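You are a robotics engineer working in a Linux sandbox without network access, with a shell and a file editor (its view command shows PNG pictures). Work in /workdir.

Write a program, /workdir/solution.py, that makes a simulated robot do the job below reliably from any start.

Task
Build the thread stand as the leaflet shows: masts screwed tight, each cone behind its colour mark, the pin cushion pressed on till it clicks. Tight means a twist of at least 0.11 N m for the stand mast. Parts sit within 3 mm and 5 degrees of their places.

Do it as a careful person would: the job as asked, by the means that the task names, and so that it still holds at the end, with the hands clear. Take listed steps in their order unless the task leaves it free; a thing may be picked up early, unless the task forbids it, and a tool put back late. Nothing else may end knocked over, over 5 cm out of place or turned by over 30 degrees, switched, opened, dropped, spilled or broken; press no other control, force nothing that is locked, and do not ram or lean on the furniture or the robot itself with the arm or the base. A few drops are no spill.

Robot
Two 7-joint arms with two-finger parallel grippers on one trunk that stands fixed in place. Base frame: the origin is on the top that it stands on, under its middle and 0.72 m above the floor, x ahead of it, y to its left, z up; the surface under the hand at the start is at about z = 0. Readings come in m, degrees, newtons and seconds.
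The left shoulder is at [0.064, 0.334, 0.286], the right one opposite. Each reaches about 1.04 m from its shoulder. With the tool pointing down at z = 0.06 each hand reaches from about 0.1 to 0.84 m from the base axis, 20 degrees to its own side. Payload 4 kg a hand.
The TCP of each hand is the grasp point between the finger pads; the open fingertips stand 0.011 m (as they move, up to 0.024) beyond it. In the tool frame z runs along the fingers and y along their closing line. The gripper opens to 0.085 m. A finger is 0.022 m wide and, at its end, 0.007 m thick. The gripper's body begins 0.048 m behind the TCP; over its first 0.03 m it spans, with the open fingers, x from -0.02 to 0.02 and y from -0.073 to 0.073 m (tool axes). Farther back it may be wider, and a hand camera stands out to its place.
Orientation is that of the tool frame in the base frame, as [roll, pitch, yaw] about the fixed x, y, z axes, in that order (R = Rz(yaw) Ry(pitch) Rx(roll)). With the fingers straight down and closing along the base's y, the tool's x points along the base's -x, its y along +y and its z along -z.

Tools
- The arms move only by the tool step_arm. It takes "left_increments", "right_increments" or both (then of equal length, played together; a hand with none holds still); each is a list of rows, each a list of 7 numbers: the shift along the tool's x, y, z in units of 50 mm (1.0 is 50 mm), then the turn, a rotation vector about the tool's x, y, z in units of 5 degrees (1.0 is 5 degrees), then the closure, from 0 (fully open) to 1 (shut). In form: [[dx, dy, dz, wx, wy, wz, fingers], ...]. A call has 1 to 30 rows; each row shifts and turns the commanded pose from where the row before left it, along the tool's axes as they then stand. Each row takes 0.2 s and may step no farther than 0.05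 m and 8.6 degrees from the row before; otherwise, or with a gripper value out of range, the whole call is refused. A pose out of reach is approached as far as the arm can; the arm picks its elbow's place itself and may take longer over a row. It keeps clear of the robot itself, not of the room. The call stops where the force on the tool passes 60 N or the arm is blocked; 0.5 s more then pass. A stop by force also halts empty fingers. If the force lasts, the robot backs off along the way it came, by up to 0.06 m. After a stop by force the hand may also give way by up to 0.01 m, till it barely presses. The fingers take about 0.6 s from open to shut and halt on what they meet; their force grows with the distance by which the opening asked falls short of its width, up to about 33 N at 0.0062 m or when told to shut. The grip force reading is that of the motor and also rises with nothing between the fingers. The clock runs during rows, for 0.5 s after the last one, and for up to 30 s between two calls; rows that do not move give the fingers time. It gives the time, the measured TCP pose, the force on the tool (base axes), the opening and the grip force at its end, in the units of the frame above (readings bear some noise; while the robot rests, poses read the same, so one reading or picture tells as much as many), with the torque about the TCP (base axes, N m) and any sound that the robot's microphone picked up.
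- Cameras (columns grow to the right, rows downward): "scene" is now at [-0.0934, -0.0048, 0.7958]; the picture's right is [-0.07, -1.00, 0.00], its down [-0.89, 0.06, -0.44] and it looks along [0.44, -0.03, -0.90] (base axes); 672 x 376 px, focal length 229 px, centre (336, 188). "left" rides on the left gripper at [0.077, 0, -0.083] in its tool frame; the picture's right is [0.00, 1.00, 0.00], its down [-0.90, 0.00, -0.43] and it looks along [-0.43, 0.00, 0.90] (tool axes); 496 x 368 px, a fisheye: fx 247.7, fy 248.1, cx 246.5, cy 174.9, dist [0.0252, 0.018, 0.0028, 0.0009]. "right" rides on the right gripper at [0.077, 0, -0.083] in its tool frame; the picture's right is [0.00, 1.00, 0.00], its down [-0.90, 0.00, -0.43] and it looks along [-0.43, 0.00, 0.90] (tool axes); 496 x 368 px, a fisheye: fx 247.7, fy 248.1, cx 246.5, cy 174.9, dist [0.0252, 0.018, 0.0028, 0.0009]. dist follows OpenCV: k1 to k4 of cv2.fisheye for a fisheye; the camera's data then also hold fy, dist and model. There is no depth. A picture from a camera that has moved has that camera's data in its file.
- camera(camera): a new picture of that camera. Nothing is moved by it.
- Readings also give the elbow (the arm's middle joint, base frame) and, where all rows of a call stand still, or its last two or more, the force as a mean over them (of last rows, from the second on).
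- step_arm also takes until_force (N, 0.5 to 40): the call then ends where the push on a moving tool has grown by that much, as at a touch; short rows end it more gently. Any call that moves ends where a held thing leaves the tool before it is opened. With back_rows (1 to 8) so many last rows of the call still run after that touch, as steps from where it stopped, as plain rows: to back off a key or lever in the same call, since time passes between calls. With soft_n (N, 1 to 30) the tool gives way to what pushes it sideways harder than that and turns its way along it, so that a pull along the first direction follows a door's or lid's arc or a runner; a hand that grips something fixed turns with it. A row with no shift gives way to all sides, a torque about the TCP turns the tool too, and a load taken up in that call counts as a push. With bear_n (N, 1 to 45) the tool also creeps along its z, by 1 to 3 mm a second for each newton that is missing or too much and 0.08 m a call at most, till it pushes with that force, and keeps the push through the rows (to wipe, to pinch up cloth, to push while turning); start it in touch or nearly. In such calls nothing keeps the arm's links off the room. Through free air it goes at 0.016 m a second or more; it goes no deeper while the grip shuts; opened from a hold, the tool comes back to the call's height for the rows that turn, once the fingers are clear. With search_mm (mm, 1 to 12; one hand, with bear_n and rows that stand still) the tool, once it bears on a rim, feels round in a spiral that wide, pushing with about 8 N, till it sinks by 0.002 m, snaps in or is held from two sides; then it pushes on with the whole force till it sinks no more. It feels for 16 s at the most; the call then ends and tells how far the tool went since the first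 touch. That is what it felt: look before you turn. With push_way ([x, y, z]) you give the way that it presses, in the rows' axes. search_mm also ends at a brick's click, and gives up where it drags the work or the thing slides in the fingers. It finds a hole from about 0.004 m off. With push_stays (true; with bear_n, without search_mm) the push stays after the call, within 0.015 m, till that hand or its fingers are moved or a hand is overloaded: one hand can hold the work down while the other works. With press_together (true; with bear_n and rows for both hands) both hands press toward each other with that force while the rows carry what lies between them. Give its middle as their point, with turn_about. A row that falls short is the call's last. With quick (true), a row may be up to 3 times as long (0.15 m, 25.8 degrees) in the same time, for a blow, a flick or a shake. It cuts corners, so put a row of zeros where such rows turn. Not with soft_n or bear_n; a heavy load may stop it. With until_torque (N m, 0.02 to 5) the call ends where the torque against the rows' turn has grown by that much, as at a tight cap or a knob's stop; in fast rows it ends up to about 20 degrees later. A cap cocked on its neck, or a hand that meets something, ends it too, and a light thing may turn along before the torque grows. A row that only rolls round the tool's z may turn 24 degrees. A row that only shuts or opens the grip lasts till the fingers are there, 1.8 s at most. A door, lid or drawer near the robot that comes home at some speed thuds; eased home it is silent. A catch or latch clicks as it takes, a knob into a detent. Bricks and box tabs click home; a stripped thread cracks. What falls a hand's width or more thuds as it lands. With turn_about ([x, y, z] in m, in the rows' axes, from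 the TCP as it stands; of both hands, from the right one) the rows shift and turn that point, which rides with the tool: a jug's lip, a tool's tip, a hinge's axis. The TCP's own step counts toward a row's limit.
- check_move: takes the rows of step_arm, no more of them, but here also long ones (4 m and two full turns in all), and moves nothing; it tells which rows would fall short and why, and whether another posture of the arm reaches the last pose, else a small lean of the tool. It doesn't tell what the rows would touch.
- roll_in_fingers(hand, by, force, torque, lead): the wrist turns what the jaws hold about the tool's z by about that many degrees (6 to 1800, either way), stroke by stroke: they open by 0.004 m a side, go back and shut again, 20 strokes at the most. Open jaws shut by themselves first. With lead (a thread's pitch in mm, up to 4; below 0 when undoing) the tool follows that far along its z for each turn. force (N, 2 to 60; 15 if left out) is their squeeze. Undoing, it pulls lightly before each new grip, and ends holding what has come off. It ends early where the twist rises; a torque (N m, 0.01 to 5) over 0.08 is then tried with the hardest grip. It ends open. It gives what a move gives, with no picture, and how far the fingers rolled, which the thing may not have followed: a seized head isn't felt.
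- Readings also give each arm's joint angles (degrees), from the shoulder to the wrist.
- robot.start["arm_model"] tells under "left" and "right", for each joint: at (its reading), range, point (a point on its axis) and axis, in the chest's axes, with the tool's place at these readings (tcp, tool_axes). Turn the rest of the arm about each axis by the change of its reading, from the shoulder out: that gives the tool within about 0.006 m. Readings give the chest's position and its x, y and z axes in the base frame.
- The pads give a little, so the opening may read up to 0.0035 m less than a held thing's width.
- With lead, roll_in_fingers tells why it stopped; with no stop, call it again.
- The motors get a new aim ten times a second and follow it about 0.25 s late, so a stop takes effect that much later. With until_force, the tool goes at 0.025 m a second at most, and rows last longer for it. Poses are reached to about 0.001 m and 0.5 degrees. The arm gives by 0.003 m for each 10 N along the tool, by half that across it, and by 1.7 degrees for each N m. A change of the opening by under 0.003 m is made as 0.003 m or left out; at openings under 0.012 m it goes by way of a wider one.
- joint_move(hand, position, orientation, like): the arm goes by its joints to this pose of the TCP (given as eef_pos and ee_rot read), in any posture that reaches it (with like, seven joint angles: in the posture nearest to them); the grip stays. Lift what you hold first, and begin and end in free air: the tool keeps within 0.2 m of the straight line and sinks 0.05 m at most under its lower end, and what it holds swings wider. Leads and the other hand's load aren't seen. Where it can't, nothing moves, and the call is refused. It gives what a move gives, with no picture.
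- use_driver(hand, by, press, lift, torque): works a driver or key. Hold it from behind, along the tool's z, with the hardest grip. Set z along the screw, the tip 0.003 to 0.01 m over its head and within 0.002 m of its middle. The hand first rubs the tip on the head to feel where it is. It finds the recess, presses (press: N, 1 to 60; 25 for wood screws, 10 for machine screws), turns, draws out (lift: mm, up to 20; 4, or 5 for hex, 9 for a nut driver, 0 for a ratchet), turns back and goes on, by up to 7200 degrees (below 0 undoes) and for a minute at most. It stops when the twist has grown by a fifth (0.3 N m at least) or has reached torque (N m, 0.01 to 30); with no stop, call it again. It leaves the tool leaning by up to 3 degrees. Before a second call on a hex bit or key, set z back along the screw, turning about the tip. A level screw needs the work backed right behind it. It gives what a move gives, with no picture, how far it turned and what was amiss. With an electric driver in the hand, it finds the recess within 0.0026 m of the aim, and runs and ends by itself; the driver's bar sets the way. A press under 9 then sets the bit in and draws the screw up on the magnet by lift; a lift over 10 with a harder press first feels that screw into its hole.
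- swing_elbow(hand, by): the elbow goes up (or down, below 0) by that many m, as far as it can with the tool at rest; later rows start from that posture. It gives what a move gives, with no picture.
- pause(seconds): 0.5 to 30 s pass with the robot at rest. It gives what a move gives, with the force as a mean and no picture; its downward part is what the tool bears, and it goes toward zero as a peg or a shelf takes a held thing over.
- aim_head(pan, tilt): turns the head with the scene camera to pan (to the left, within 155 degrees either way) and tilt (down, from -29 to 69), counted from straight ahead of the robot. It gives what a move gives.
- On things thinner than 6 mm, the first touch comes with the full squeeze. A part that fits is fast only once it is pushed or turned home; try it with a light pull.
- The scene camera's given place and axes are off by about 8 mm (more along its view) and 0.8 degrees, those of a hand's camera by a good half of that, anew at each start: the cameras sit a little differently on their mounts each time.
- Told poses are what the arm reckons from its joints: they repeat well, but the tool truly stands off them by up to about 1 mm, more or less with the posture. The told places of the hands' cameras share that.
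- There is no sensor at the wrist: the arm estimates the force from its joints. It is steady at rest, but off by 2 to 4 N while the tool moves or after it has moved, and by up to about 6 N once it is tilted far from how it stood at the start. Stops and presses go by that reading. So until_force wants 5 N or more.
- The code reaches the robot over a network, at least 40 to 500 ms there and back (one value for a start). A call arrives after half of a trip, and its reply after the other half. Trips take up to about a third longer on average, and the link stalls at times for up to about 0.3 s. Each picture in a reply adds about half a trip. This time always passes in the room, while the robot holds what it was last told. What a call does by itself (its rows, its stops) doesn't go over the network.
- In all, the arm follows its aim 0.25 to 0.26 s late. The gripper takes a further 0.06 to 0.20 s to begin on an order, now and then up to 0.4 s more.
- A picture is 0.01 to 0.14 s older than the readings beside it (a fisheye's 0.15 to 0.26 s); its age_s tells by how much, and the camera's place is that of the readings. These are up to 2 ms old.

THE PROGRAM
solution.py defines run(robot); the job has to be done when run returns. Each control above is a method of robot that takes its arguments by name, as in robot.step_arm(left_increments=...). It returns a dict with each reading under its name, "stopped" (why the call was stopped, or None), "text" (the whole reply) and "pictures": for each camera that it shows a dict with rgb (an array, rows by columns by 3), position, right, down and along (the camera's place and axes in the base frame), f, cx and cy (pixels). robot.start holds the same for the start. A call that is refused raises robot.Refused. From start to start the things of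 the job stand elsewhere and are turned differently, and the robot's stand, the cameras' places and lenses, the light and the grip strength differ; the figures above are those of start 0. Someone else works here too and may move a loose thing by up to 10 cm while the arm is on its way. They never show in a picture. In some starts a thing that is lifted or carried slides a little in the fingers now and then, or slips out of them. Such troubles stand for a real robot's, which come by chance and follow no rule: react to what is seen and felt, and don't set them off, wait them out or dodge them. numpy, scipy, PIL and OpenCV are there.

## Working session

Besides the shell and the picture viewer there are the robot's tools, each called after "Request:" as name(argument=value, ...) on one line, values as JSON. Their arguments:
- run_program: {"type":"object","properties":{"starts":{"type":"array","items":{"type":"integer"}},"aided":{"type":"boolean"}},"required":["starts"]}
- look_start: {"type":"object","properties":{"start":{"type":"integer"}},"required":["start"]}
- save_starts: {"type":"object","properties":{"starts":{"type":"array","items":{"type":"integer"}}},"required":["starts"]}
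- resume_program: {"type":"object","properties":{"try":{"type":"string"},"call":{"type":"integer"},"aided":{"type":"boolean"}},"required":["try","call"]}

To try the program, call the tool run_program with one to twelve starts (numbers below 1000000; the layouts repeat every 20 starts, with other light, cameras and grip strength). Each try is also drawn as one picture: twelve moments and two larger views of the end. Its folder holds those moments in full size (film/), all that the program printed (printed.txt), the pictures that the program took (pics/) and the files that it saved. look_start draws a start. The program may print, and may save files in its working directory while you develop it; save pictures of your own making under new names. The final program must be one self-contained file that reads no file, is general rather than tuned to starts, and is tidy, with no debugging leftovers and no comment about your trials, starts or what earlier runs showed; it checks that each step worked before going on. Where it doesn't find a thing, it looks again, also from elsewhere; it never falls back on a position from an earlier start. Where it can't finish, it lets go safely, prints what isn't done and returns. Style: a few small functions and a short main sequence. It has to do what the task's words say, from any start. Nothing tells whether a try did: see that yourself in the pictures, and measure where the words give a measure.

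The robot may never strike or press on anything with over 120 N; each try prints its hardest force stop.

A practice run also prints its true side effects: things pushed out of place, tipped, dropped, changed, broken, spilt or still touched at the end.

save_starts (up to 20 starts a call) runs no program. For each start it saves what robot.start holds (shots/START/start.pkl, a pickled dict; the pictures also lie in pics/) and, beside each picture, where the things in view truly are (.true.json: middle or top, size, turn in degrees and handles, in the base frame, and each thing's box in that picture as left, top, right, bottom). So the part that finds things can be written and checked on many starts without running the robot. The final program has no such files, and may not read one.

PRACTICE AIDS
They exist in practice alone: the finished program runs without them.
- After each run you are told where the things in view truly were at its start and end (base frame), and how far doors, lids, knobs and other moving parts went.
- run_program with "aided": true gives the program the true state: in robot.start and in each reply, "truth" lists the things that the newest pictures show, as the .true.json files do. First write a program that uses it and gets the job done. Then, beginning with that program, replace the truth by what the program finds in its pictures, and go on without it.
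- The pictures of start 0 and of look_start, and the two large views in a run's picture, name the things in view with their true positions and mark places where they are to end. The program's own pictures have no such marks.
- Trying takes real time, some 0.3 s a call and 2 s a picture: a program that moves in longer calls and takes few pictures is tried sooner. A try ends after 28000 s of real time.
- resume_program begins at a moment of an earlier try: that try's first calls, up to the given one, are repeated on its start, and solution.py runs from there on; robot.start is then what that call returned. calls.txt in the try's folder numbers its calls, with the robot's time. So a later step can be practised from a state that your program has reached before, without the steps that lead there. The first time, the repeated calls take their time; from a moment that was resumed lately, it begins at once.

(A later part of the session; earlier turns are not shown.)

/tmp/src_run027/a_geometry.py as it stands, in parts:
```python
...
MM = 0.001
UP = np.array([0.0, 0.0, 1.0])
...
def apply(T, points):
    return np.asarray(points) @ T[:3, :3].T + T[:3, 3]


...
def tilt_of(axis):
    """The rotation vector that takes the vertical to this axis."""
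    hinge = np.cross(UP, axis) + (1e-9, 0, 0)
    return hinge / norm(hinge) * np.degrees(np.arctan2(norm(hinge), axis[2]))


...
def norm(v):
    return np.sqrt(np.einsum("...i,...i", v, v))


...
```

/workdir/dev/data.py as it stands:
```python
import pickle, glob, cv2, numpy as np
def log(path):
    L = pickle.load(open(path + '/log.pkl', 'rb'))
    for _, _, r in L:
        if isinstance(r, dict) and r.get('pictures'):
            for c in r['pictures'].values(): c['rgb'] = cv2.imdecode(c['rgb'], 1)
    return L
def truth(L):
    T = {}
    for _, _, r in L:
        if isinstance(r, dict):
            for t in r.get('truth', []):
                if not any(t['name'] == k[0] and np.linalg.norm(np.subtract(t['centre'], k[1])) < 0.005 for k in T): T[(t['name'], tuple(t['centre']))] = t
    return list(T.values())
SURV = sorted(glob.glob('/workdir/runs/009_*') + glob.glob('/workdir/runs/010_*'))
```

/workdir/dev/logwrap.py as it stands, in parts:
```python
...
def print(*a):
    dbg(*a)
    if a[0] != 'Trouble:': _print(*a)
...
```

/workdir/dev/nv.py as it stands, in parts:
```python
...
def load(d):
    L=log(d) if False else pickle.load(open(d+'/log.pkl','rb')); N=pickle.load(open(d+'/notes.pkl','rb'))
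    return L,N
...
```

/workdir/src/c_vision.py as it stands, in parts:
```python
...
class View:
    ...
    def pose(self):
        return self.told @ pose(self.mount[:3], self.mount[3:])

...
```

View /workdir/runs/027_start72/film.png

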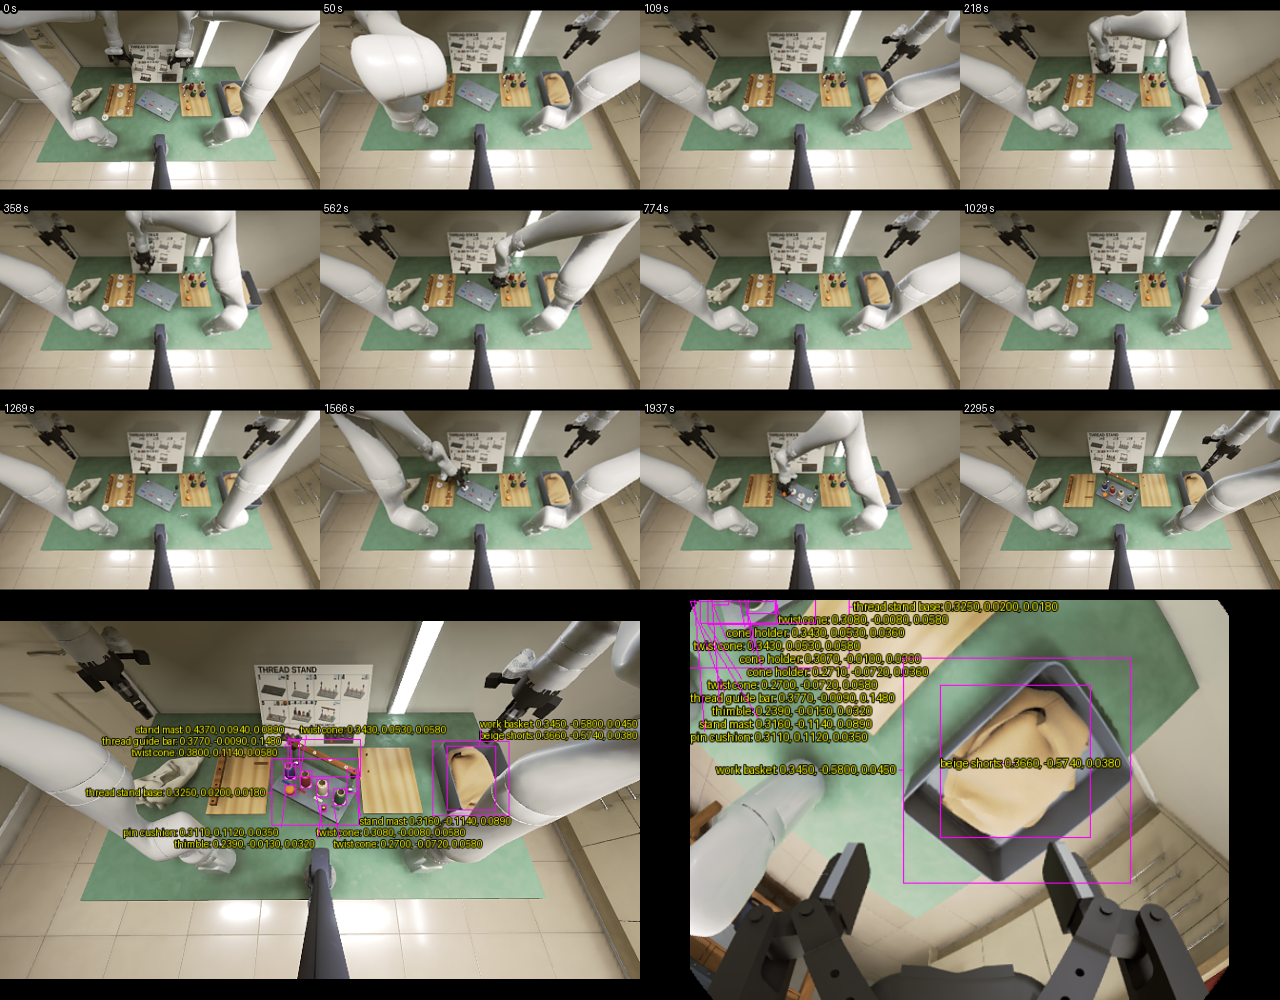

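```bash
cd /workdir/dev; cat > t41.py <<'E'
"""true seat offsets at each check"""
from v import *
from nv import load, view_at
out=[]
def base_of(L,i):
    seen={}
    for n,k,r in L[max(0,i-80):i+80]:
        if isinstance(r,dict):
            for t in r.get('truth',[]):
                if t['name']=='thread stand base' or t['name']=='stand mast' and abs(t['centre'][2]-0.089)<0.001 or t['name']=='pin cushion' and abs(t['centre'][2]-0.035)<0.0005 and t['foot_top_z'][0]>0.018: seen.setdefault(t['name'],[]).append((*t['centre'][:2],t['yaw']))
    b=np.array(seen['thread stand base']); B=pose((*b[:,:2].mean(0),0),np.median(b[:,2])*UP); P,Q=[np.zeros(2)],[b[:,:2].mean(0)]
    for name,seats in (('stand mast',((-.12,.06),(.12,.06))),('pin cushion',((-.072,-.058),))):
        for s in seats:
            m=[x[:2] for x in seen.get(name,[]) if norm(np.array(x[:2])-apply(B,(*s,0))[:2])<0.006]
            if m: P.append(np.array(s)); Q.append(np.mean(m,0))
    if len(P)<3: return None
    P,Q=np.array(P),np.array(Q); H=(P-P.mean(0)).T@(Q-Q.mean(0)); a=np.degrees(np.arctan2(H[0,1]-H[1,0],H[0,0]+H[1,1]))
    return pose((*Q.mean(0),0),a*UP)@pose((*-P.mean(0),0))
for d in sorted(os.listdir('/workdir/runs')):
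    if d<(sys.argv[1] if sys.argv[1:] else '015') or not os.path.exists(f'/workdir/runs/{d}/notes.pkl'): continue
    L,N=load('/workdir/runs/'+d); last={}
    for n in N:
        if n['what']=='align': last[n['index']]=n
        if n['what']=='check' and n['name']!='mast' and n['index'] in last:
            i=n['i']; tr=L[i][2].get('truth',[])
            if not tr: continue
            B=base_of(L,i)
            if B is None: continue
            seat=apply(B,n['seat'][:3,3]); key={'spindle':'spindle','cone holder':'cone holder','thimble':'thimble','pin cushion':'pin cushion','guide bar':'thread guide bar'}.get(n['name'],'twist cone')
            c=[t for t in tr if t['name']==key and norm(np.array(t['centre'][:2])-seat[:2])<0.006]
            if not c: continue
            e=np.r_[np.array(c[0]['centre'][:2])-seat[:2],0]/MM; Rm=n['tool'][:3,:3]; y=Rm[:,1]*(1,1,0); y/=norm(y); x=np.cross(UP,y)
            seen=(n['T'][:3,3]-apply(n['base'],n['seat'][:3,3]))/MM
            a=last.pop(n['index'])
            out.append(dict(d=d,i=i,key=key,arm=n['arm'],e=e[:2],et=np.array([e@x,e@y]),seen=np.array([seen@x,seen@y]),tilt=c[0]['tilt'],ai=a['i'],x=x,y=y,seat=seat,lean=tilt_of(-Rm[:,2])@y,B=B))
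pickle.dump(out,open('/tmp/seat.pkl','wb'))
for key in ('spindle','cone holder','twist cone','thimble','pin cushion','thread guide bar'):
    for arm in ('left','right'):
        o=[r for r in out if r['key']==key and r['arm']==arm]
        if len(o)<2: continue
        e,et,s=(np.array([r[k] for r in o]) for k in ('e','et','seen'))
        print(key.ljust(16),arm.ljust(5),len(o),'world',e.mean(0),e.std(0),'tool',et.mean(0),et.std(0),'|e| 50/90/max',np.percentile(norm(e),(50,90,100)),'seen-true',(s-et).mean(0),(s-et).std(0),'tilt',max(min(r['tilt'],180-r['tilt']) for r in o))
E
python3 t41.py
```

```text
Traceback (most recent call last):
  File "/workdir/dev/t41.py", line 23, in <module>
    if n['what']=='align': last[n['index']]=n
                                ~^^^^^^^^^
KeyError: 'index'
```

```bash
cd /workdir && ls && md5sum solution.py && wc -l src/*.py && cat dev/t41.py && ls runs | tail -40
```

```text
build.sh
dev
dev.txt
final.sh
pics
runs
shots
solution.py
src
start0
tab.py
5d11a2b0943f1cb9825c58f774d3dee1  solution.py
  107 src/a_geometry.py
  185 src/b_shapes.py
  327 src/c_vision.py
  208 src/d_hand.py
  432 src/e_table.py
  426 src/f_job.py
 1685 total
"""true seat offsets at each check"""
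from v import *
from nv import load, view_at
out=[]
def base_of(L,i):
    seen={}
    for n,k,r in L[max(0,i-80):i+80]:
        if isinstance(r,dict):
            for t in r.get('truth',[]):
                if t['name']=='thread stand base' or t['name']=='stand mast' and abs(t['centre'][2]-0.089)<0.001 or t['name']=='pin cushion' and abs(t['centre'][2]-0.035)<0.0005 and t['foot_top_z'][0]>0.018: seen.setdefault(t['name'],[]).append((*t['centre'][:2],t['yaw']))
    b=np.array(seen['thread stand base']); B=pose((*b[:,:2].mean(0),0),np.median(b[:,2])*UP); P,Q=[np.zeros(2)],[b[:,:2].mean(0)]
    for name,seats in (('stand mast',((-.12,.06),(.12,.06))),('pin cushion',((-.072,-.058),))):
        for s in seats:
            m=[x[:2] for x in seen.get(name,[]) if norm(np.array(x[:2])-apply(B,(*s,0))[:2])<0.006]
            if m: P.append(np.array(s)); Q.append(np.mean(m,0))
    if len(P)<3: return None
    P,Q=np.array(P),np.array(Q); H=(P-P.mean(0)).T@(Q-Q.mean(0)); a=np.degrees(np.arctan2(H[0,1]-H[1,0],H[0,0]+H[1,1]))
    return pose((*Q.mean(0),0),a*UP)@pose((*-P.mean(0),0))
for d in sorted(os.listdir('/workdir/runs')):
    if d<(sys.argv[1] if sys.argv[1:] else '015') or not os.path.exists(f'/workdir/runs/{d}/notes.pkl'): continue
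    L,N=load('/workdir/runs/'+d); last={}
    for n in N:
        if n['what']=='align': last[n['index']]=n
        if n['what']=='check' and n['name']!='mast' and n['index'] in last:
            i=n['i']; tr=L[i][2].get('truth',[])
            if not tr: continue
            B=base_of(L,i)
            if B is None: continue
            seat=apply(B,n['seat'][:3,3]); key={'spindle':'spindle','cone holder':'cone holder','thimble':'thimble','pin cushion':'pin cushion','guide bar':'thread guide bar'}.get(n['name'],'twist cone')
            c=[t for t in tr if t['name']==key and norm(np.array(t['centre'][:2])-seat[:2])<0.006]
            if not c: continue
            e=np.r_[np.array(c[0]['centre'][:2])-seat[:2],0]/MM; Rm=n['tool'][:3,:3]; y=Rm[:,1]*(1,1,0); y/=norm(y); x=np.cross(UP,y)
            seen=(n['T'][:3,3]-apply(n['base'],n['seat'][:3,3]))/MM
            a=last.pop(n['index'])
            out.append(dict(d=d,i=i,key=key,arm=n['arm'],e=e[:2],et=np.array([e@x,e@y]),seen=np.array([seen@x,seen@y]),tilt=c[0]['tilt'],ai=a['i'],x=x,y=y,seat=seat,lean=tilt_of(-Rm[:,2])@y,B=B))
pickle.dump(out,open('/tmp/seat.pkl','wb'))
for key in ('spindle','cone holder','twist cone','thimble','pin cushion','thread guide bar'):
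    for arm in ('left','right'):
        o=[r for r in out if r['key']==key and r['arm']==arm]
        if len(o)<2: continue
        e,et,s=(np.array([r[k] for r in o]) for k in ('e','et','seen'))
        print(key.ljust(16),arm.ljust(5),len(o),'world',e.mean(0),e.std(0),'tool',et.mean(0),et.std(0),'|e| 50/90/max',np.percentile(norm(e),(50,90,100)),'seen-true',(s-et).mean(0),(s-et).std(0),'tilt',max(min(r['tilt'],180-r['tilt']) for r in o))
014_start10
015_start0
015_start17
016_start0
017_start1
017_start2
017_start20
017_start3
017_start5
017_start6
018_start7
018_start8
019_start12
019_start9
020_start13
020_start14
021_start15
021_start16
022_start18
022_start19
023_start40
023_start43
023_start44
023_start50
023_start51
023_start53
024_start61
024_start62
024_start65
024_start66
024_start67
024_start68
025_start65
026_start65
026_start69
027_start70
027_start72
027_start74
027_start85
027_start97
```

```bash
cd /workdir/dev && OMP_NUM_THREADS=1 timeout 550 python3 t41.py 018 2>&1 | tail -30
```

```text
spindle          left  36 world [ 0.08 -0.04] [0.44 0.39] tool [-0.15 -0.17] [0.41 0.35] |e| 50/90/max [0.51 0.98 1.07] seen-true [0.52 0.15] [0.51 0.36] tilt 1
spindle          right 3 world [-0.07 -0.33] [0.31 0.35] tool [-0.49 -0.14] [0.16 0.22] |e| 50/90/max [0.52 0.72 0.77] seen-true [0.53 0.1 ] [0.39 0.21] tilt 0
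cone holder      left  34 world [-0.1  -0.13] [0.75 0.75] tool [ 0.07 -0.09] [0.94 0.51] |e| 50/90/max [0.88 1.51 2.79] seen-true [ 0.64 -0.13] [0.44 0.36] tilt 9
cone holder      right 5 world [-0.02  0.03] [0.4  1.24] tool [0.31 0.49] [1.16 0.13] |e| 50/90/max [1.02 1.9  2.06] seen-true [ 0.49 -0.17] [0.58 0.33] tilt 0
twist cone       left  3 world [-0.45 -1.23] [1.42 1.74] tool [ 2.31 -0.1 ] [1.11 0.41] |e| 50/90/max [2.24 3.42 3.72] seen-true [-1.32 -0.06] [0.41 0.53] tilt 0
twist cone       right 39 world [0.77 0.48] [1.06 1.2 ] tool [ 1.45 -0.  ] [0.96 0.6 ] |e| 50/90/max [1.75 2.47 3.19] seen-true [-1.74 -0.08] [1.41 0.37] tilt 0
thimble          left  3 world [-0.18  0.69] [0.34 0.05] tool [-0.11  0.23] [0.59 0.45] |e| 50/90/max [0.78 0.9  0.93] seen-true [1.   0.05] [0.3  0.25] tilt 0
thimble          right 8 world [ 0.22 -0.22] [0.45 0.71] tool [-0.04  0.48] [0.65 0.38] |e| 50/90/max [0.8  1.27 1.52] seen-true [ 0.88 -0.17] [0.54 0.3 ] tilt 0
thread guide bar left  9 world [0.5  0.11] [1.37 1.44] tool [-0.52 -0.66] [1.77 0.62] |e| 50/90/max [1.16 2.51 5.23] seen-true [0.8  0.39] [1.71 1.49] tilt 16
thread guide bar right 2 world [-0.01  0.06] [0.04 0.03] tool [-0.   -0.02] [0.04 0.06] |e| 50/90/max [0.07 0.09 0.09] seen-true [0.05 0.14] [0.22 0.42] tilt 0
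```

```bash
cd /workdir && cat src/a_geometry.py src/b_shapes.py src/d_hand.py
```

```text
"""Builds the thread stand in the leaflet's order: masts, spindles, holders, thimble, pin cushion, cones, guide bar.

Things are found by fitting their outlines to the pictures of the hands' cameras. Each part is looked at before it is
taken, while it is held over its seat, and once it sits. After any trouble the table is looked over anew.

Lengths are in metres, angles in degrees, and poses are 4 x 4 matrices in the robot's base frame.
"""
import copy
import itertools

import cv2
import numpy as np
from scipy import ndimage
from scipy.spatial.transform import Rotation

MM = 0.001
UP = np.array([0.0, 0.0, 1.0])


class Trouble(Exception):
    """A step did not work out."""


class Slipped(Trouble):
    """A part has left the fingers."""


class OutOfReach(Trouble):
    """An arm fell short of a pose."""


# ---------------------------------------------------------------- poses

def pose(at=(0, 0, 0), turn=(0, 0, 0)):
    """The pose at a point, turned by a rotation vector."""
    T = np.eye(4)
    T[:3, :3], T[:3, 3] = Rotation.from_rotvec(turn, degrees=True).as_matrix(), at
    return T


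def yawed(angle):
    return pose(turn=angle * UP)


def lifted(T, height):
    return pose(height * UP) @ T


def level(T):
    """The nearest pose that stands flat on the table."""
    return pose((*T[:2, 3], 0), np.degrees(np.arctan2(T[1, 0], T[0, 0])) * UP)


def apply(T, points):
    return np.asarray(points) @ T[:3, :3].T + T[:3, 3]


def inverse(T):
    return np.linalg.inv(T)


def turn_of(T):
    return Rotation.from_matrix(T[:3, :3]).as_rotvec(degrees=True)


def tilt_of(axis):
    """The rotation vector that takes the vertical to this axis."""
    hinge = np.cross(UP, axis) + (1e-9, 0, 0)
    return hinge / norm(hinge) * np.degrees(np.arctan2(norm(hinge), axis[2]))


def lies(T):
    return abs(T[2, 2]) < 0.9


def between(a, b, share):
    """The pose that lies a share of the way from one to another."""
    return pose(a[:3, 3] + share * (b - a)[:3, 3], share * turn_of(b @ inverse(a))) @ pose(-a[:3, 3]) @ a


def line(start, goal, step):
    """Poses on the straight way to a goal, in even steps."""
    count = int(max(norm((goal - start)[:3, 3]) / step, norm(turn_of(goal @ inverse(start))) / 8)) + 1
    return [between(start, goal, (k + 1) / count) for k in range(count)]


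def norm(v):
    return np.sqrt(np.einsum("...i,...i", v, v))


def grid(*ranges):
    return np.stack(np.meshgrid(*ranges, indexing="ij"), -1).reshape(-1, len(ranges))


def box(x, y, z, step=8 * MM):
    """Points that fill a box."""
    return grid(*[np.linspace(a, b, int(np.ceil(abs(b - a) / step)) + 1) for a, b in (x, y, z)])


def circle(radius, z, count):
    a = np.linspace(0, 2 * np.pi, count, endpoint=False)
    return np.c_[radius * np.cos(a), radius * np.sin(a), np.full(count, z)]


def rating(entry):
    """The score or the cost that an entry begins with."""
    return entry[0]


# ---------------------------------------------------------------- shapes of the parts

# Each material's look under even light: mean and spread of log brightness, log red/green, log blue/green.
PAINT = {
    "mat": (0, -0.22, -0.2, 0.5, 0.08, 0.06),
    "wood": (0.4, 0.1, -0.27, 0.25, 0.06, 0.1),
    "plate": (0.25, -0.06, 0, 0.4, 0.05, 0.05),
    "steel": (0.1, 0.02, -0.08, 0.6, 0.07, 0.08),
    "white": (0.58, 0, -0.05, 0.25, 0.04, 0.05),
    "black": (-0.6, 0.02, -0.12, 0.35, 0.08, 0.08),
    "teak": (0.15, 0.24, -0.26, 0.3, 0.08, 0.13),
    "gold": (-0.35, 0.16, -0.8, 0.35, 0.14, 0.21),
    "orange": (0.02, 0.37, -0.66, 0.36, 0.12, 0.17),
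    "walnut": (-0.45, 0.27, -0.42, 0.45, 0.09, 0.15),
    "card": (0.24, 0.04, -0.19, 0.25, 0.06, 0.08),
    "blue": (-0.3, -0.02, 0.2, 0.45, 0.08, 0.14),
    "red": (-0.35, 0.57, -0.15, 0.45, 0.2, 0.09),
    "cream": (0.38, 0.03, -0.17, 0.28, 0.05, 0.07),
    "green": (-0.35, -0.14, -0.34, 0.45, 0.11, 0.08),
}
THREADS = ("blue", "red", "cream", "green")


class Turned:
    """A solid of revolution, from its section: rows of radius and height in mm, and the paint up to the next row.

    `paint` is what it is known by from afar. `tilts` are the ways in which it may rest besides upright; the last lies.
    """

    def __init__(self, section, paint, tilts):
        corners, paints = np.array([row[:2] for row in section]) * MM, [row[2] for row in section]
        self.paint, (self.radius, self.height) = paint, corners.max(0)
        self.pieces = [np.vstack([circle(*a, 24), circle(*b, 24)]) for a, b in zip(corners, corners[1:])]
        self.core = np.vstack([piece for piece, own in zip(self.pieces, paints) if own == paint] or self.pieces)
        self.solid = cv2.fillPoly(np.zeros((800, 200), np.uint8), [np.int32(corners * 4000 + 0.5)], 1)
        self.solid = cv2.erode(self.solid, np.ones((5, 5)))
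        self.lay_skin(corners, paints)
        self.lay_rims(corners)
        self.list_poses(tilts)

    def lay_skin(self, corners, paints):
        """Spreads points over its surface: on the walls that make its outline, and on what is painted."""
        skin = [(*point, *(b - a) / norm(b - a), own) for a, b, own in zip(corners, corners[1:], paints)
                for point in np.linspace(a, b, 2 * int(norm(b - a) / (4 * MM)) + 3)[1::2]]
        self.walls = np.array([row[:4] for row in skin if row[3] > 0.1])
        self.points = np.vstack(self.pieces + [circle(r, z, 12) for r, z, *_ in self.walls])
        painted = [row for row in skin if row[4]][::2]
        self.spots = np.reshape([circle(r, z, 12) for r, z, *_ in painted], (-1, 3))
        self.normals = np.reshape([circle(dz, -dr, 12) for _, _, dr, dz, _ in painted], (-1, 3))
        self.paints = np.repeat([row[4] for row in painted], 12)

    def lay_rims(self, corners):
        """Spreads points round the section's corners, each with the normals of the two faces that meet there."""
        slopes = np.diff(corners, axis=0)
        slopes = np.vstack([slopes[-1], slopes, slopes[0]])
        slopes = slopes[:, ::-1] * (1, -1) / norm(slopes)[:, None]
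        self.rims, *self.flanks = (
            np.vstack([circle(*row, int(6 + 1500 * r)) for row, (r, _) in zip(rows, corners) if r > 0])
            for rows in (corners, slopes, slopes[1:]))

    def list_poses(self, tilts):
        """Lists how it may rest by itself, how it may be put down, and how it may lean on other things."""
        self.rests = [self.resting(tilt) for tilt in (0, *tilts)]
        tipped = self.resting(0.67 * np.degrees(np.arctan2(self.radius, 0.4 * self.height)))
        self.stances = self.rests[0] + [T for ring in (tipped, self.rests[-1])
                                        for T in ring[::len(ring) // 9 + 1] if lies(T)]
        self.attitudes = [T for tilt in range(0, 181, 10) for T in self.resting(tilt)]

    def resting(self, tilt):
        """Its poses all round when it rests on the origin at some tilt."""
        rest, count = pose(turn=(0, tilt, 0)), 1 + int(np.sin(np.radians(tilt)) * (20 + 500 * self.height))
        foot = (apply(rest, self.core)[:, 0].mean(), 0, apply(rest, self.points)[:, 2].min())
        return [yawed(360 * k / count) @ pose(np.negative(foot)) @ rest for k in range(count)]

    def seen(self, points, eye):
        """Which of its points it does not hide from an eye."""
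        way = (eye - points) / norm(eye - points)[:, None]
        rays = points[:, None] + way[:, None] * np.linspace(1.5 * MM, 1.1 * self.height + self.radius, 40)[:, None]
        r, z = np.int32(np.hypot(rays[..., 0], rays[..., 1]) * 4000), np.int32(rays[..., 2] * 4000)
        return ~(self.solid[z.clip(0, 799), r.clip(0, 199)] * (z > 0)).any(1)

    def features(self, eye):
        """What an eye sees of it: edge points with their directions, and surface points with their paints."""
        r, z, dr, dz = self.walls.T
        reach = (r + dr / dz * (eye[2] - z)) / (norm(eye[:2]) + 1e-9)
        r, z, dr, dz, reach = np.tile(np.c_[self.walls, reach][abs(reach) < 0.97], (2, 1)).T
        angle = np.arctan2(eye[1], eye[0]) + np.arccos(reach) * np.repeat([1, -1], len(reach) // 2)
        (below, above), way = self.flanks, eye - self.rims
        rims = self.rims[((below * above).sum(1) < 0.9) | ((below * way).sum(1) * (above * way).sum(1) < 0)]
        edges = np.vstack([rims, np.c_[r * np.cos(angle), r * np.sin(angle), z]])
        ways = np.vstack([np.cross(UP, rims), np.c_[dr * np.cos(angle), dr * np.sin(angle), dz]])
        keep = self.seen(edges, eye)
        facing = (self.normals * (eye - self.spots)).sum(1) > 0.3 * norm(eye - self.spots)
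        facing[facing] = self.seen(self.spots[facing], eye)
        return edges[keep], ways[keep], self.spots[facing], self.paints[facing]


def rectangle(x, y, step):
    """Points round a rectangle of these half sizes, and the directions of its sides there."""
    corners = np.array([(-x, -y, 0), (x, -y, 0), (x, y, 0), (-x, y, 0), (-x, -y, 0)])
    sides = [np.linspace(a, b, int(norm(b - a) / step) + 2)[1:-1] for a, b in zip(corners, corners[1:])]
    return np.vstack(sides), np.repeat(np.diff(corners, axis=0), [len(side) for side in sides], axis=0)


class Slab:
    """A box with its origin under its middle, and with patches on its top: x, y, half sizes or radius, paint."""

    def __init__(self, size, paint, patches=()):
        x, y, self.height = np.array(size) * (MM / 2, MM / 2, MM)
        self.paint, self.radius = paint, np.hypot(x, y)
        self.points = box((-x, x), (-y, y), (0, self.height), 0.03)
        self.pieces, self.core = [self.points], self.points[self.points[:, 2] == self.height]
        yaws = sorted(np.arange(-90, 90, 2), key=abs)
        self.rests = [[yawed(yaw) for yaw in some] for some in (yaws[:7], yaws[7:])]
        self.stances = [yawed(yaw) for yaw in range(0, 180, 15)]
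        self.attitudes = [yawed(yaw) @ pose(turn=(0, tilt, 0))
                          for yaw, tilt in grid(range(0, 180, 3), range(-36, 37, 4))]
        self.rim, self.rim_ways = rectangle(x, y, 8 * MM)
        self.edges, self.ways = self.rim + self.height * UP, self.rim_ways
        self.spots = box((-0.9 * x, 0.9 * x), (-0.7 * y, 0.7 * y), (self.height, self.height), 0.04)
        self.paints = [paint] * len(self.spots)
        for patch in patches:
            self.add_patch(*patch)

    def add_patch(self, x, y, half, paint):
        middle = (x * MM, y * MM, self.height)
        if np.ndim(half):
            edge, ways = rectangle(half[0] * MM, half[1] * MM, 3 * MM)
        else:
            edge = circle(half * MM, 0, 12)
            ways = np.cross(UP, edge)
        self.edges, self.ways = np.vstack([self.edges, middle + edge]), np.vstack([self.ways, ways])
        if paint:
            self.spots = np.vstack([self.spots, middle + 0.7 * edge[::3]])
            self.paints += [paint] * len(edge[::3])

    def features(self, eye):
        """What an eye sees of it: edge points with their directions, and surface points with their paints."""
        outward = np.cross(self.rim_ways, UP) / norm(self.rim_ways)[:, None]
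        keep = (outward * (eye - self.rim)).sum(1) > 0.1 * norm(eye - self.rim)
        return (np.vstack([self.edges, self.rim[keep]]), np.vstack([self.ways, self.rim_ways[keep]]),
                self.spots, np.array(self.paints))


def middle_of(shape, T):
    return apply(T, shape.height / 2 * UP)


def core_of(shape, T):
    """The middle of that part of a shape by which it is known from afar."""
    return apply(T, shape.core.mean(0))


HOLES = (-108, -36, 36, 108)
BASE = Slab((290, 160, 20), "plate", [(x, 0, 4.4, None) for x in HOLES] + [(x, -34, (17, 5), None) for x in HOLES])
BAR = Slab((270, 22, 6), "teak",
           [(x, 0, 5.5, "white") for x in (-90, -30, 30, 90)] + [(x, 0, 3.7, None) for x in (-120, 120)])
RACK = Slab((234, 24, 14), "teak")
BLOCK = Slab((8, 54, 8), "teak")
TRAY = Slab((300, 220, 8), "wood")
PEG = Turned([(0, 0, None), (5, 0, None), (5, 14, None), (0, 14, None)], "steel", ())
MAST = Turned([(0, 0, None), (12.5, 0, None), (12.5, 18, None), (5.6, 23.5, None), (5.6, 100, None),
               (10.8, 100, "black"), (10.8, 125.5, "black"), (3, 125.5, None), (3, 138, None), (0, 138, None)],
              "black", (91,))
SPINDLE = Turned([(0, 0, None), (3.1, 0, None), (4, 1.5, None), (4, 58.5, None), (3.1, 60, None), (0, 60, None)],
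                 "steel", (90,))
SUNK_SPINDLE = Turned([(0, 13.9, None), (4.6, 14, None), (4, 14, None), (4, 58.5, None), (3.1, 60, None),
                       (0, 60, None)], "steel", ())
HOLDER = Turned([(4.4, 0, "white"), (23, 0, "white"), (23, 5.3, "white"), (10.4, 5.3, "white"), (10.4, 30, "white"),
                 (8, 32, "white"), (4.4, 32, None), (4.4, 0, None)], "white", (17, 180, 115))
THIMBLE = Turned([(0, 0, None), (9, 0, "gold"), (8.2, 19.3, None), (7.8, 20.2, "gold"), (6.8, 21.3, "gold"),
                  (5.2, 22.2, None), (2.8, 22.9, None), (0, 23, None)], "gold", (92,))
CUSHION = Turned([(4.3, 0, "walnut"), (16.5, 0, "walnut"), (16.5, 12, "orange"), (19, 16.5, "orange"),
                  (15.5, 24.5, "orange"), (8, 28.5, "orange"), (0, 30, None)], "orange", (17, 180, 160, 81))
CONES = {thread: Turned([(11.2, 0, "card"), (13, 0, None), (22, 4, thread), (17.6, 56.5, thread), (13, 60.4, "card"),
                         (13, 66, "card"), (11.2, 66, None), (11.2, 0, None)], thread, (17, 94))
         for thread in THREADS}

# What is fixed to the trays, in their own frames: the left one has the spindles' rack and the guide bar's blocks,
# the right one has the dowels that the masts stand on.
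FITTINGS = [(RACK, pose((0, 0.085, TRAY.height)))] + [(BLOCK, pose((x, -0.073, TRAY.height))) for x in (-0.07, 0.07)]
SLOTS = [pose((x, 0.085, TRAY.height)) for x in (-0.105, -0.035, 0.035, 0.105)]
DOWELS = [pose((x, 0.075, TRAY.height)) for x in (0.03, 0.11)]


# ---------------------------------------------------------------- the arms

STROKE = 0.085
EYE = (0.077, 0, -0.083)
UPPER_ARM, FOREARM, WRIST = 0.4208, 0.3143, 0.3095
DOWN = np.diag([-1.0, 1, -1, 1])
HAND_BODY = np.vstack([box((-0.055, -0.03), (-0.02, 0.02), (-0.125, -0.085)),
                       box((0.03, 0.102), (-0.022, 0.022), (-0.117, -0.072)),
                       box((0.04, 0.085), (-0.045, 0.045), (-0.175, -0.135))]
                      + [circle(0.04 if z > -0.13 else 0.046, z, 32) for z in np.arange(-0.36, -0.09, 0.013)])


def fingertip(opening):
    """How far the fingertips stand beyond the TCP."""
    return np.sqrt(0.0571 ** 2 - (opening / 2 - 0.005) ** 2) - 0.0321


def fingers(opening):
    """The fingers and the palm as convex clouds of points in the tool's frame."""
    y, z = opening / 2, fingertip(opening)
    pad = np.vstack([box((-0.011, 0.011), (y, y + 0.008), (z - 0.0375, z), 4 * MM),
                     box((-0.011, 0.011), (y + 0.015,) * 2, (z - 0.0375, z - 0.02))])
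    knuckle = box((-0.018, 0.018), (y + 0.003, y + 0.032), (z - 0.06, z - 0.041))
    link = box((-0.018, 0.018), (0.012, 0.066 + 0.25 * y), (-0.095, -0.05))
    palm = box((-0.02, 0.03), (-0.03, 0.03), (-0.1, -0.06))
    return [piece * (1, side, 1) for piece in (pad, knuckle, link) for side in (1, -1)] + [palm]


def hand(opening):
    return np.vstack(fingers(opening) + [HAND_BODY])


class Grasp:
    """The tool's pose on a part, the width that it grips and how wide it opens.

    `effort` is what it costs to use it at all, and `seating` what it costs besides to seat the part with it.
    """

    def __init__(self, tool, width, gape, effort=0, seating=np.inf):
        self.tool, self.width, self.gape, self.effort, self.seating = tool, width, gape, effort, seating
        self.cloud, self.tips = hand(gape), np.vstack(fingers(width)[:2])

    def moved(self, tool):
        return Grasp(tool, self.width, self.gape)


def fist(height, lean=0):
    """The shut fingers with their tips at a height."""
    return Grasp(pose(height * UP, (0, lean, 0)) @ pose(fingertip(0) * UP) @ DOWN, 0, 0, abs(lean) / 10)


class Arm:
    """One arm with its gripper, its camera and its last readings.

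    `aim` is the tool's commanded pose, `goal` where it last travelled to, and `shunned` are goals that gave trouble.
    """

    def __init__(self, robot, name):
        self.robot, self.name, self.side = robot, name, 1 if name == "left" else -1
        self.shoulder = np.add(robot.start["chest position"], (0.064, 0.334 * self.side, 0))
        self.mount, self.closure, self.heard = np.zeros(6), 0.0, ""
        self.held, self.grasp, self.parked = None, None, 0
        self.read(robot.start)
        self.aim, self.goal, self.shunned = self.tool, self.tool, []

    def read(self, reply):
        self.reply, self.tool = reply, pose(reply[f"{self.name}_eef_pos"])
        self.tool[:3, :3] = Rotation.from_euler("xyz", reply[f"{self.name}_ee_rot"], degrees=True).as_matrix()
        self.opening, self.twist = reply[f"{self.name}_opening"], reply[f"{self.name}_ft_torque"][2]
        self.force, self.wound = np.array(reply[f"{self.name}_ft_force"]), abs(reply[f"{self.name}_joint angles"][2])
        self.heard += str(reply.get("heard", ""))

    @property
    def hold(self):
        """The held part's pose in the tool's frame."""
        return inverse(self.grasp.tool)

    def loaded(self):
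        """Whether the fingers are still on the part that they took."""
        return self.held is not None and self.opening > self.grasp.width - 5 * MM

    def short_of(self, goal):
        """How far the tool stands above a pose."""
        return (self.tool - goal)[2, 3]

    def view(self):
        picture = self.robot.camera(camera=self.name)["pictures"][self.name]
        return View(picture, self.mount).behind([apply(self.tool, piece) for piece in fingers(self.opening)])

    # -------- reach

    def rest(self, bearing):
        """A pose out of the way, at a bearing outward from the shoulder."""
        outward = self.side * UP
        return pose((*self.shoulder[:2], 0.33), bearing * outward) @ pose((0.39, 0, 0), 110 * outward) @ DOWN

    def split(self, T):
        """A tool pose as the wrist's place from the shoulder, the tool's tilt, and its yaw within the wrist's range."""
        wrist, tilt = T[:3, 3] - WRIST * T[:3, 2] - self.shoulder, tilt_of(-T[:3, 2])
        bearing = np.degrees(np.arctan2(wrist[1], wrist[0]))
        return np.r_[wrist, tilt, (turn_of(pose(turn=-tilt) @ T @ DOWN)[2] - bearing) % 360 + bearing]

    def join(self, state):
        """The tool pose for a state as `split` gives it."""
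        return pose(self.shoulder + state[:3], state[3:6]) @ yawed(state[6]) @ DOWN @ pose(WRIST * UP)

    def posture(self, T):
        """The joint angles for a tool pose with the elbow up, and the span from shoulder to wrist."""
        wrist = T[:3, 3] - WRIST * T[:3, 2] - self.shoulder
        span, bearing = norm(wrist), np.arctan2(wrist[1], wrist[0])
        rise = np.arccos(np.clip((UPPER_ARM ** 2 + span ** 2 - FOREARM ** 2) / (2 * UPPER_ARM * span), -1, 1))
        bend = np.arccos(np.clip((span ** 2 - UPPER_ARM ** 2 - FOREARM ** 2) / (2 * UPPER_ARM * FOREARM), -1, 1))
        dip = np.arccos(wrist[2] / span) - rise
        M = Rotation.from_euler("ZY", (bearing, dip + bend)).as_matrix().T @ T[:3, :3]
        angles = [-self.side * bearing, dip, 0, bend, self.side * np.arctan2(M[1, 2], M[0, 2]),
                  np.arccos(M[2, 2].clip(-1, 1)), self.side * np.arctan2(-M[2, 1], M[2, 0])]
        return np.degrees(angles), span

    def strain(self, T):
        """How near a tool pose takes the arm to its limits: little at ease, infinite beyond them."""
        angles, span = self.posture(T)
        winding = self.split(T)[6] + self.side * angles[0]
        room = np.array([(span - 0.255) / 0.02, (0.72 - span) / 0.03, (100 - abs(angles[0])) / 15,
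                         (90 - abs(angles[4])) / 20, (48 - abs(angles[5] - 64)) / 8,
                         (150 - abs(angles[6])) / 20, (150 - abs(winding - 180)) / 10])
        return 1.5 * np.exp(-room).sum() if room.min() > 0 else np.inf

    # -------- moves

    def follow(self, poses, **limits):
        """Takes the tool through these poses; tells whether it was stopped on the way."""
        steps = [inverse(a) @ b for a, b in zip([self.aim] + poses, poses)]
        rows = [np.r_[step[:3, 3] / 0.05, turn_of(step) / 5, self.closure].tolist() for step in steps]
        for first in range(0, len(rows), 30):
            self.read(self.robot.step_arm(**{f"{self.name}_increments": rows[first:first + 30]}, **limits))
            self.aim = self.tool
            if "out of reach" in self.reply["text"]:
                raise OutOfReach(f"the {self.name} arm cannot reach where it should go")
            if self.held and "left the tool" in self.reply["text"]:
                raise Slipped(f"the {self.held.name} has slipped out of the fingers")
            if self.reply["stopped"]:
                return True
        if norm((self.tool - poses[-1])[:3, 3]) < 3 * MM:
            self.aim = between(poses[-1], self.tool, 0.3)
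        return False

    def glide(self, poses, **limits):
        """Goes through these poses, where nothing should stop it."""
        if self.follow(poses + poses[-1:] * 2, **limits):
            raise Trouble(f"the {self.name} arm was stopped: {self.reply['stopped']}")

    def move(self, goal, step=0.012):
        """A straight move through free air."""
        self.glide(line(self.aim, goal, step))

    def feel(self, goal, step, force):
        """A straight move that ends at a touch; tells whether there was one."""
        return self.follow(line(self.aim, goal, step), until_force=force)

    def grope(self, width):
        """Feels round for a hole under what the hand presses down."""
        self.follow([self.aim] * 2, bear_n=8, search_mm=width / MM, push_way=(-self.aim[2, :3]).tolist())
        self.aim = self.tool

    def grip(self, opening):
        self.closure = float(np.clip(1 - opening / STROKE, 0, 1))
        self.follow([self.aim])

    def jump(self, T):
        """Goes by the joints to a pose in free air, and ends with the elbow up."""
        angles = Rotation.from_matrix(T[:3, :3]).as_euler("xyz", degrees=True)
        self.read(self.robot.joint_move(hand=self.name, position=T[:3, 3].tolist(), orientation=angles.tolist(),
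                                        like=self.posture(T)[0].tolist()))
        self.aim = self.tool

    def route(self, stops):
        """Poses through these states of `split`; the wrist swings round the shoulder where it would cut too near."""
        poses = [self.join(stops[0])]
        for a, b in zip(stops, stops[1:]):
            for state in np.linspace(a, b, int(max(norm((b - a)[:3]) / 0.035, norm((b - a)[3:]) / 7)) + 2)[1:]:
                state[:2] *= max(1, min(norm(a[:2]), norm(b[:2]), 0.3) / norm(state[:2]))
                poses.append(self.join(state))
        return poses

    def arch(self, goal, heights):
        """Poses that lead over a goal, high enough for the hand and what it holds to pass over a map of heights."""
        cloud = np.vstack([hand(self.opening)] + ([apply(self.hold, self.held.shape.points)] if self.held else []))
        start, end = self.split(self.aim), self.split(goal)
        hub = np.r_[0.3, -0.2 * self.side, start[2], 0, 0, 0]
        for stops in ([start, end], [start, np.r_[hub, start[6]], np.r_[hub, end[6]], end]):
            poses = self.route(stops)
            levels = [T[2, 3] + max(0, sunk(apply(T, cloud), heights) + 0.015) for T in poses]
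            if max(levels) < 0.5:
                levels = ndimage.maximum_filter1d(levels, 5)
                levels = np.minimum(np.maximum.accumulate(levels), np.maximum.accumulate(levels[::-1])[::-1])
                return [lifted(T, height - T[2, 3]) for T, height in zip(poses, levels)]
        raise Trouble(f"the {self.name} hand has no free way")

    def travel(self, goal, heights):
        """Goes up and across to a goal, more slowly with a load or near the table, and down to it by feel."""
        self.goal = goal
        corners, self.parked = self.arch(goal, heights), 0
        self.glide([T for a, b in zip([self.aim] + corners, corners)
                    for T in line(a, b, 0.02 if self.held or b[2, 3] < 0.2 else 0.04)])
        if (corners[-1] - goal)[2, 3] > MM:
            self.glide(line(self.aim, goal, 0.01), until_force=15)
```

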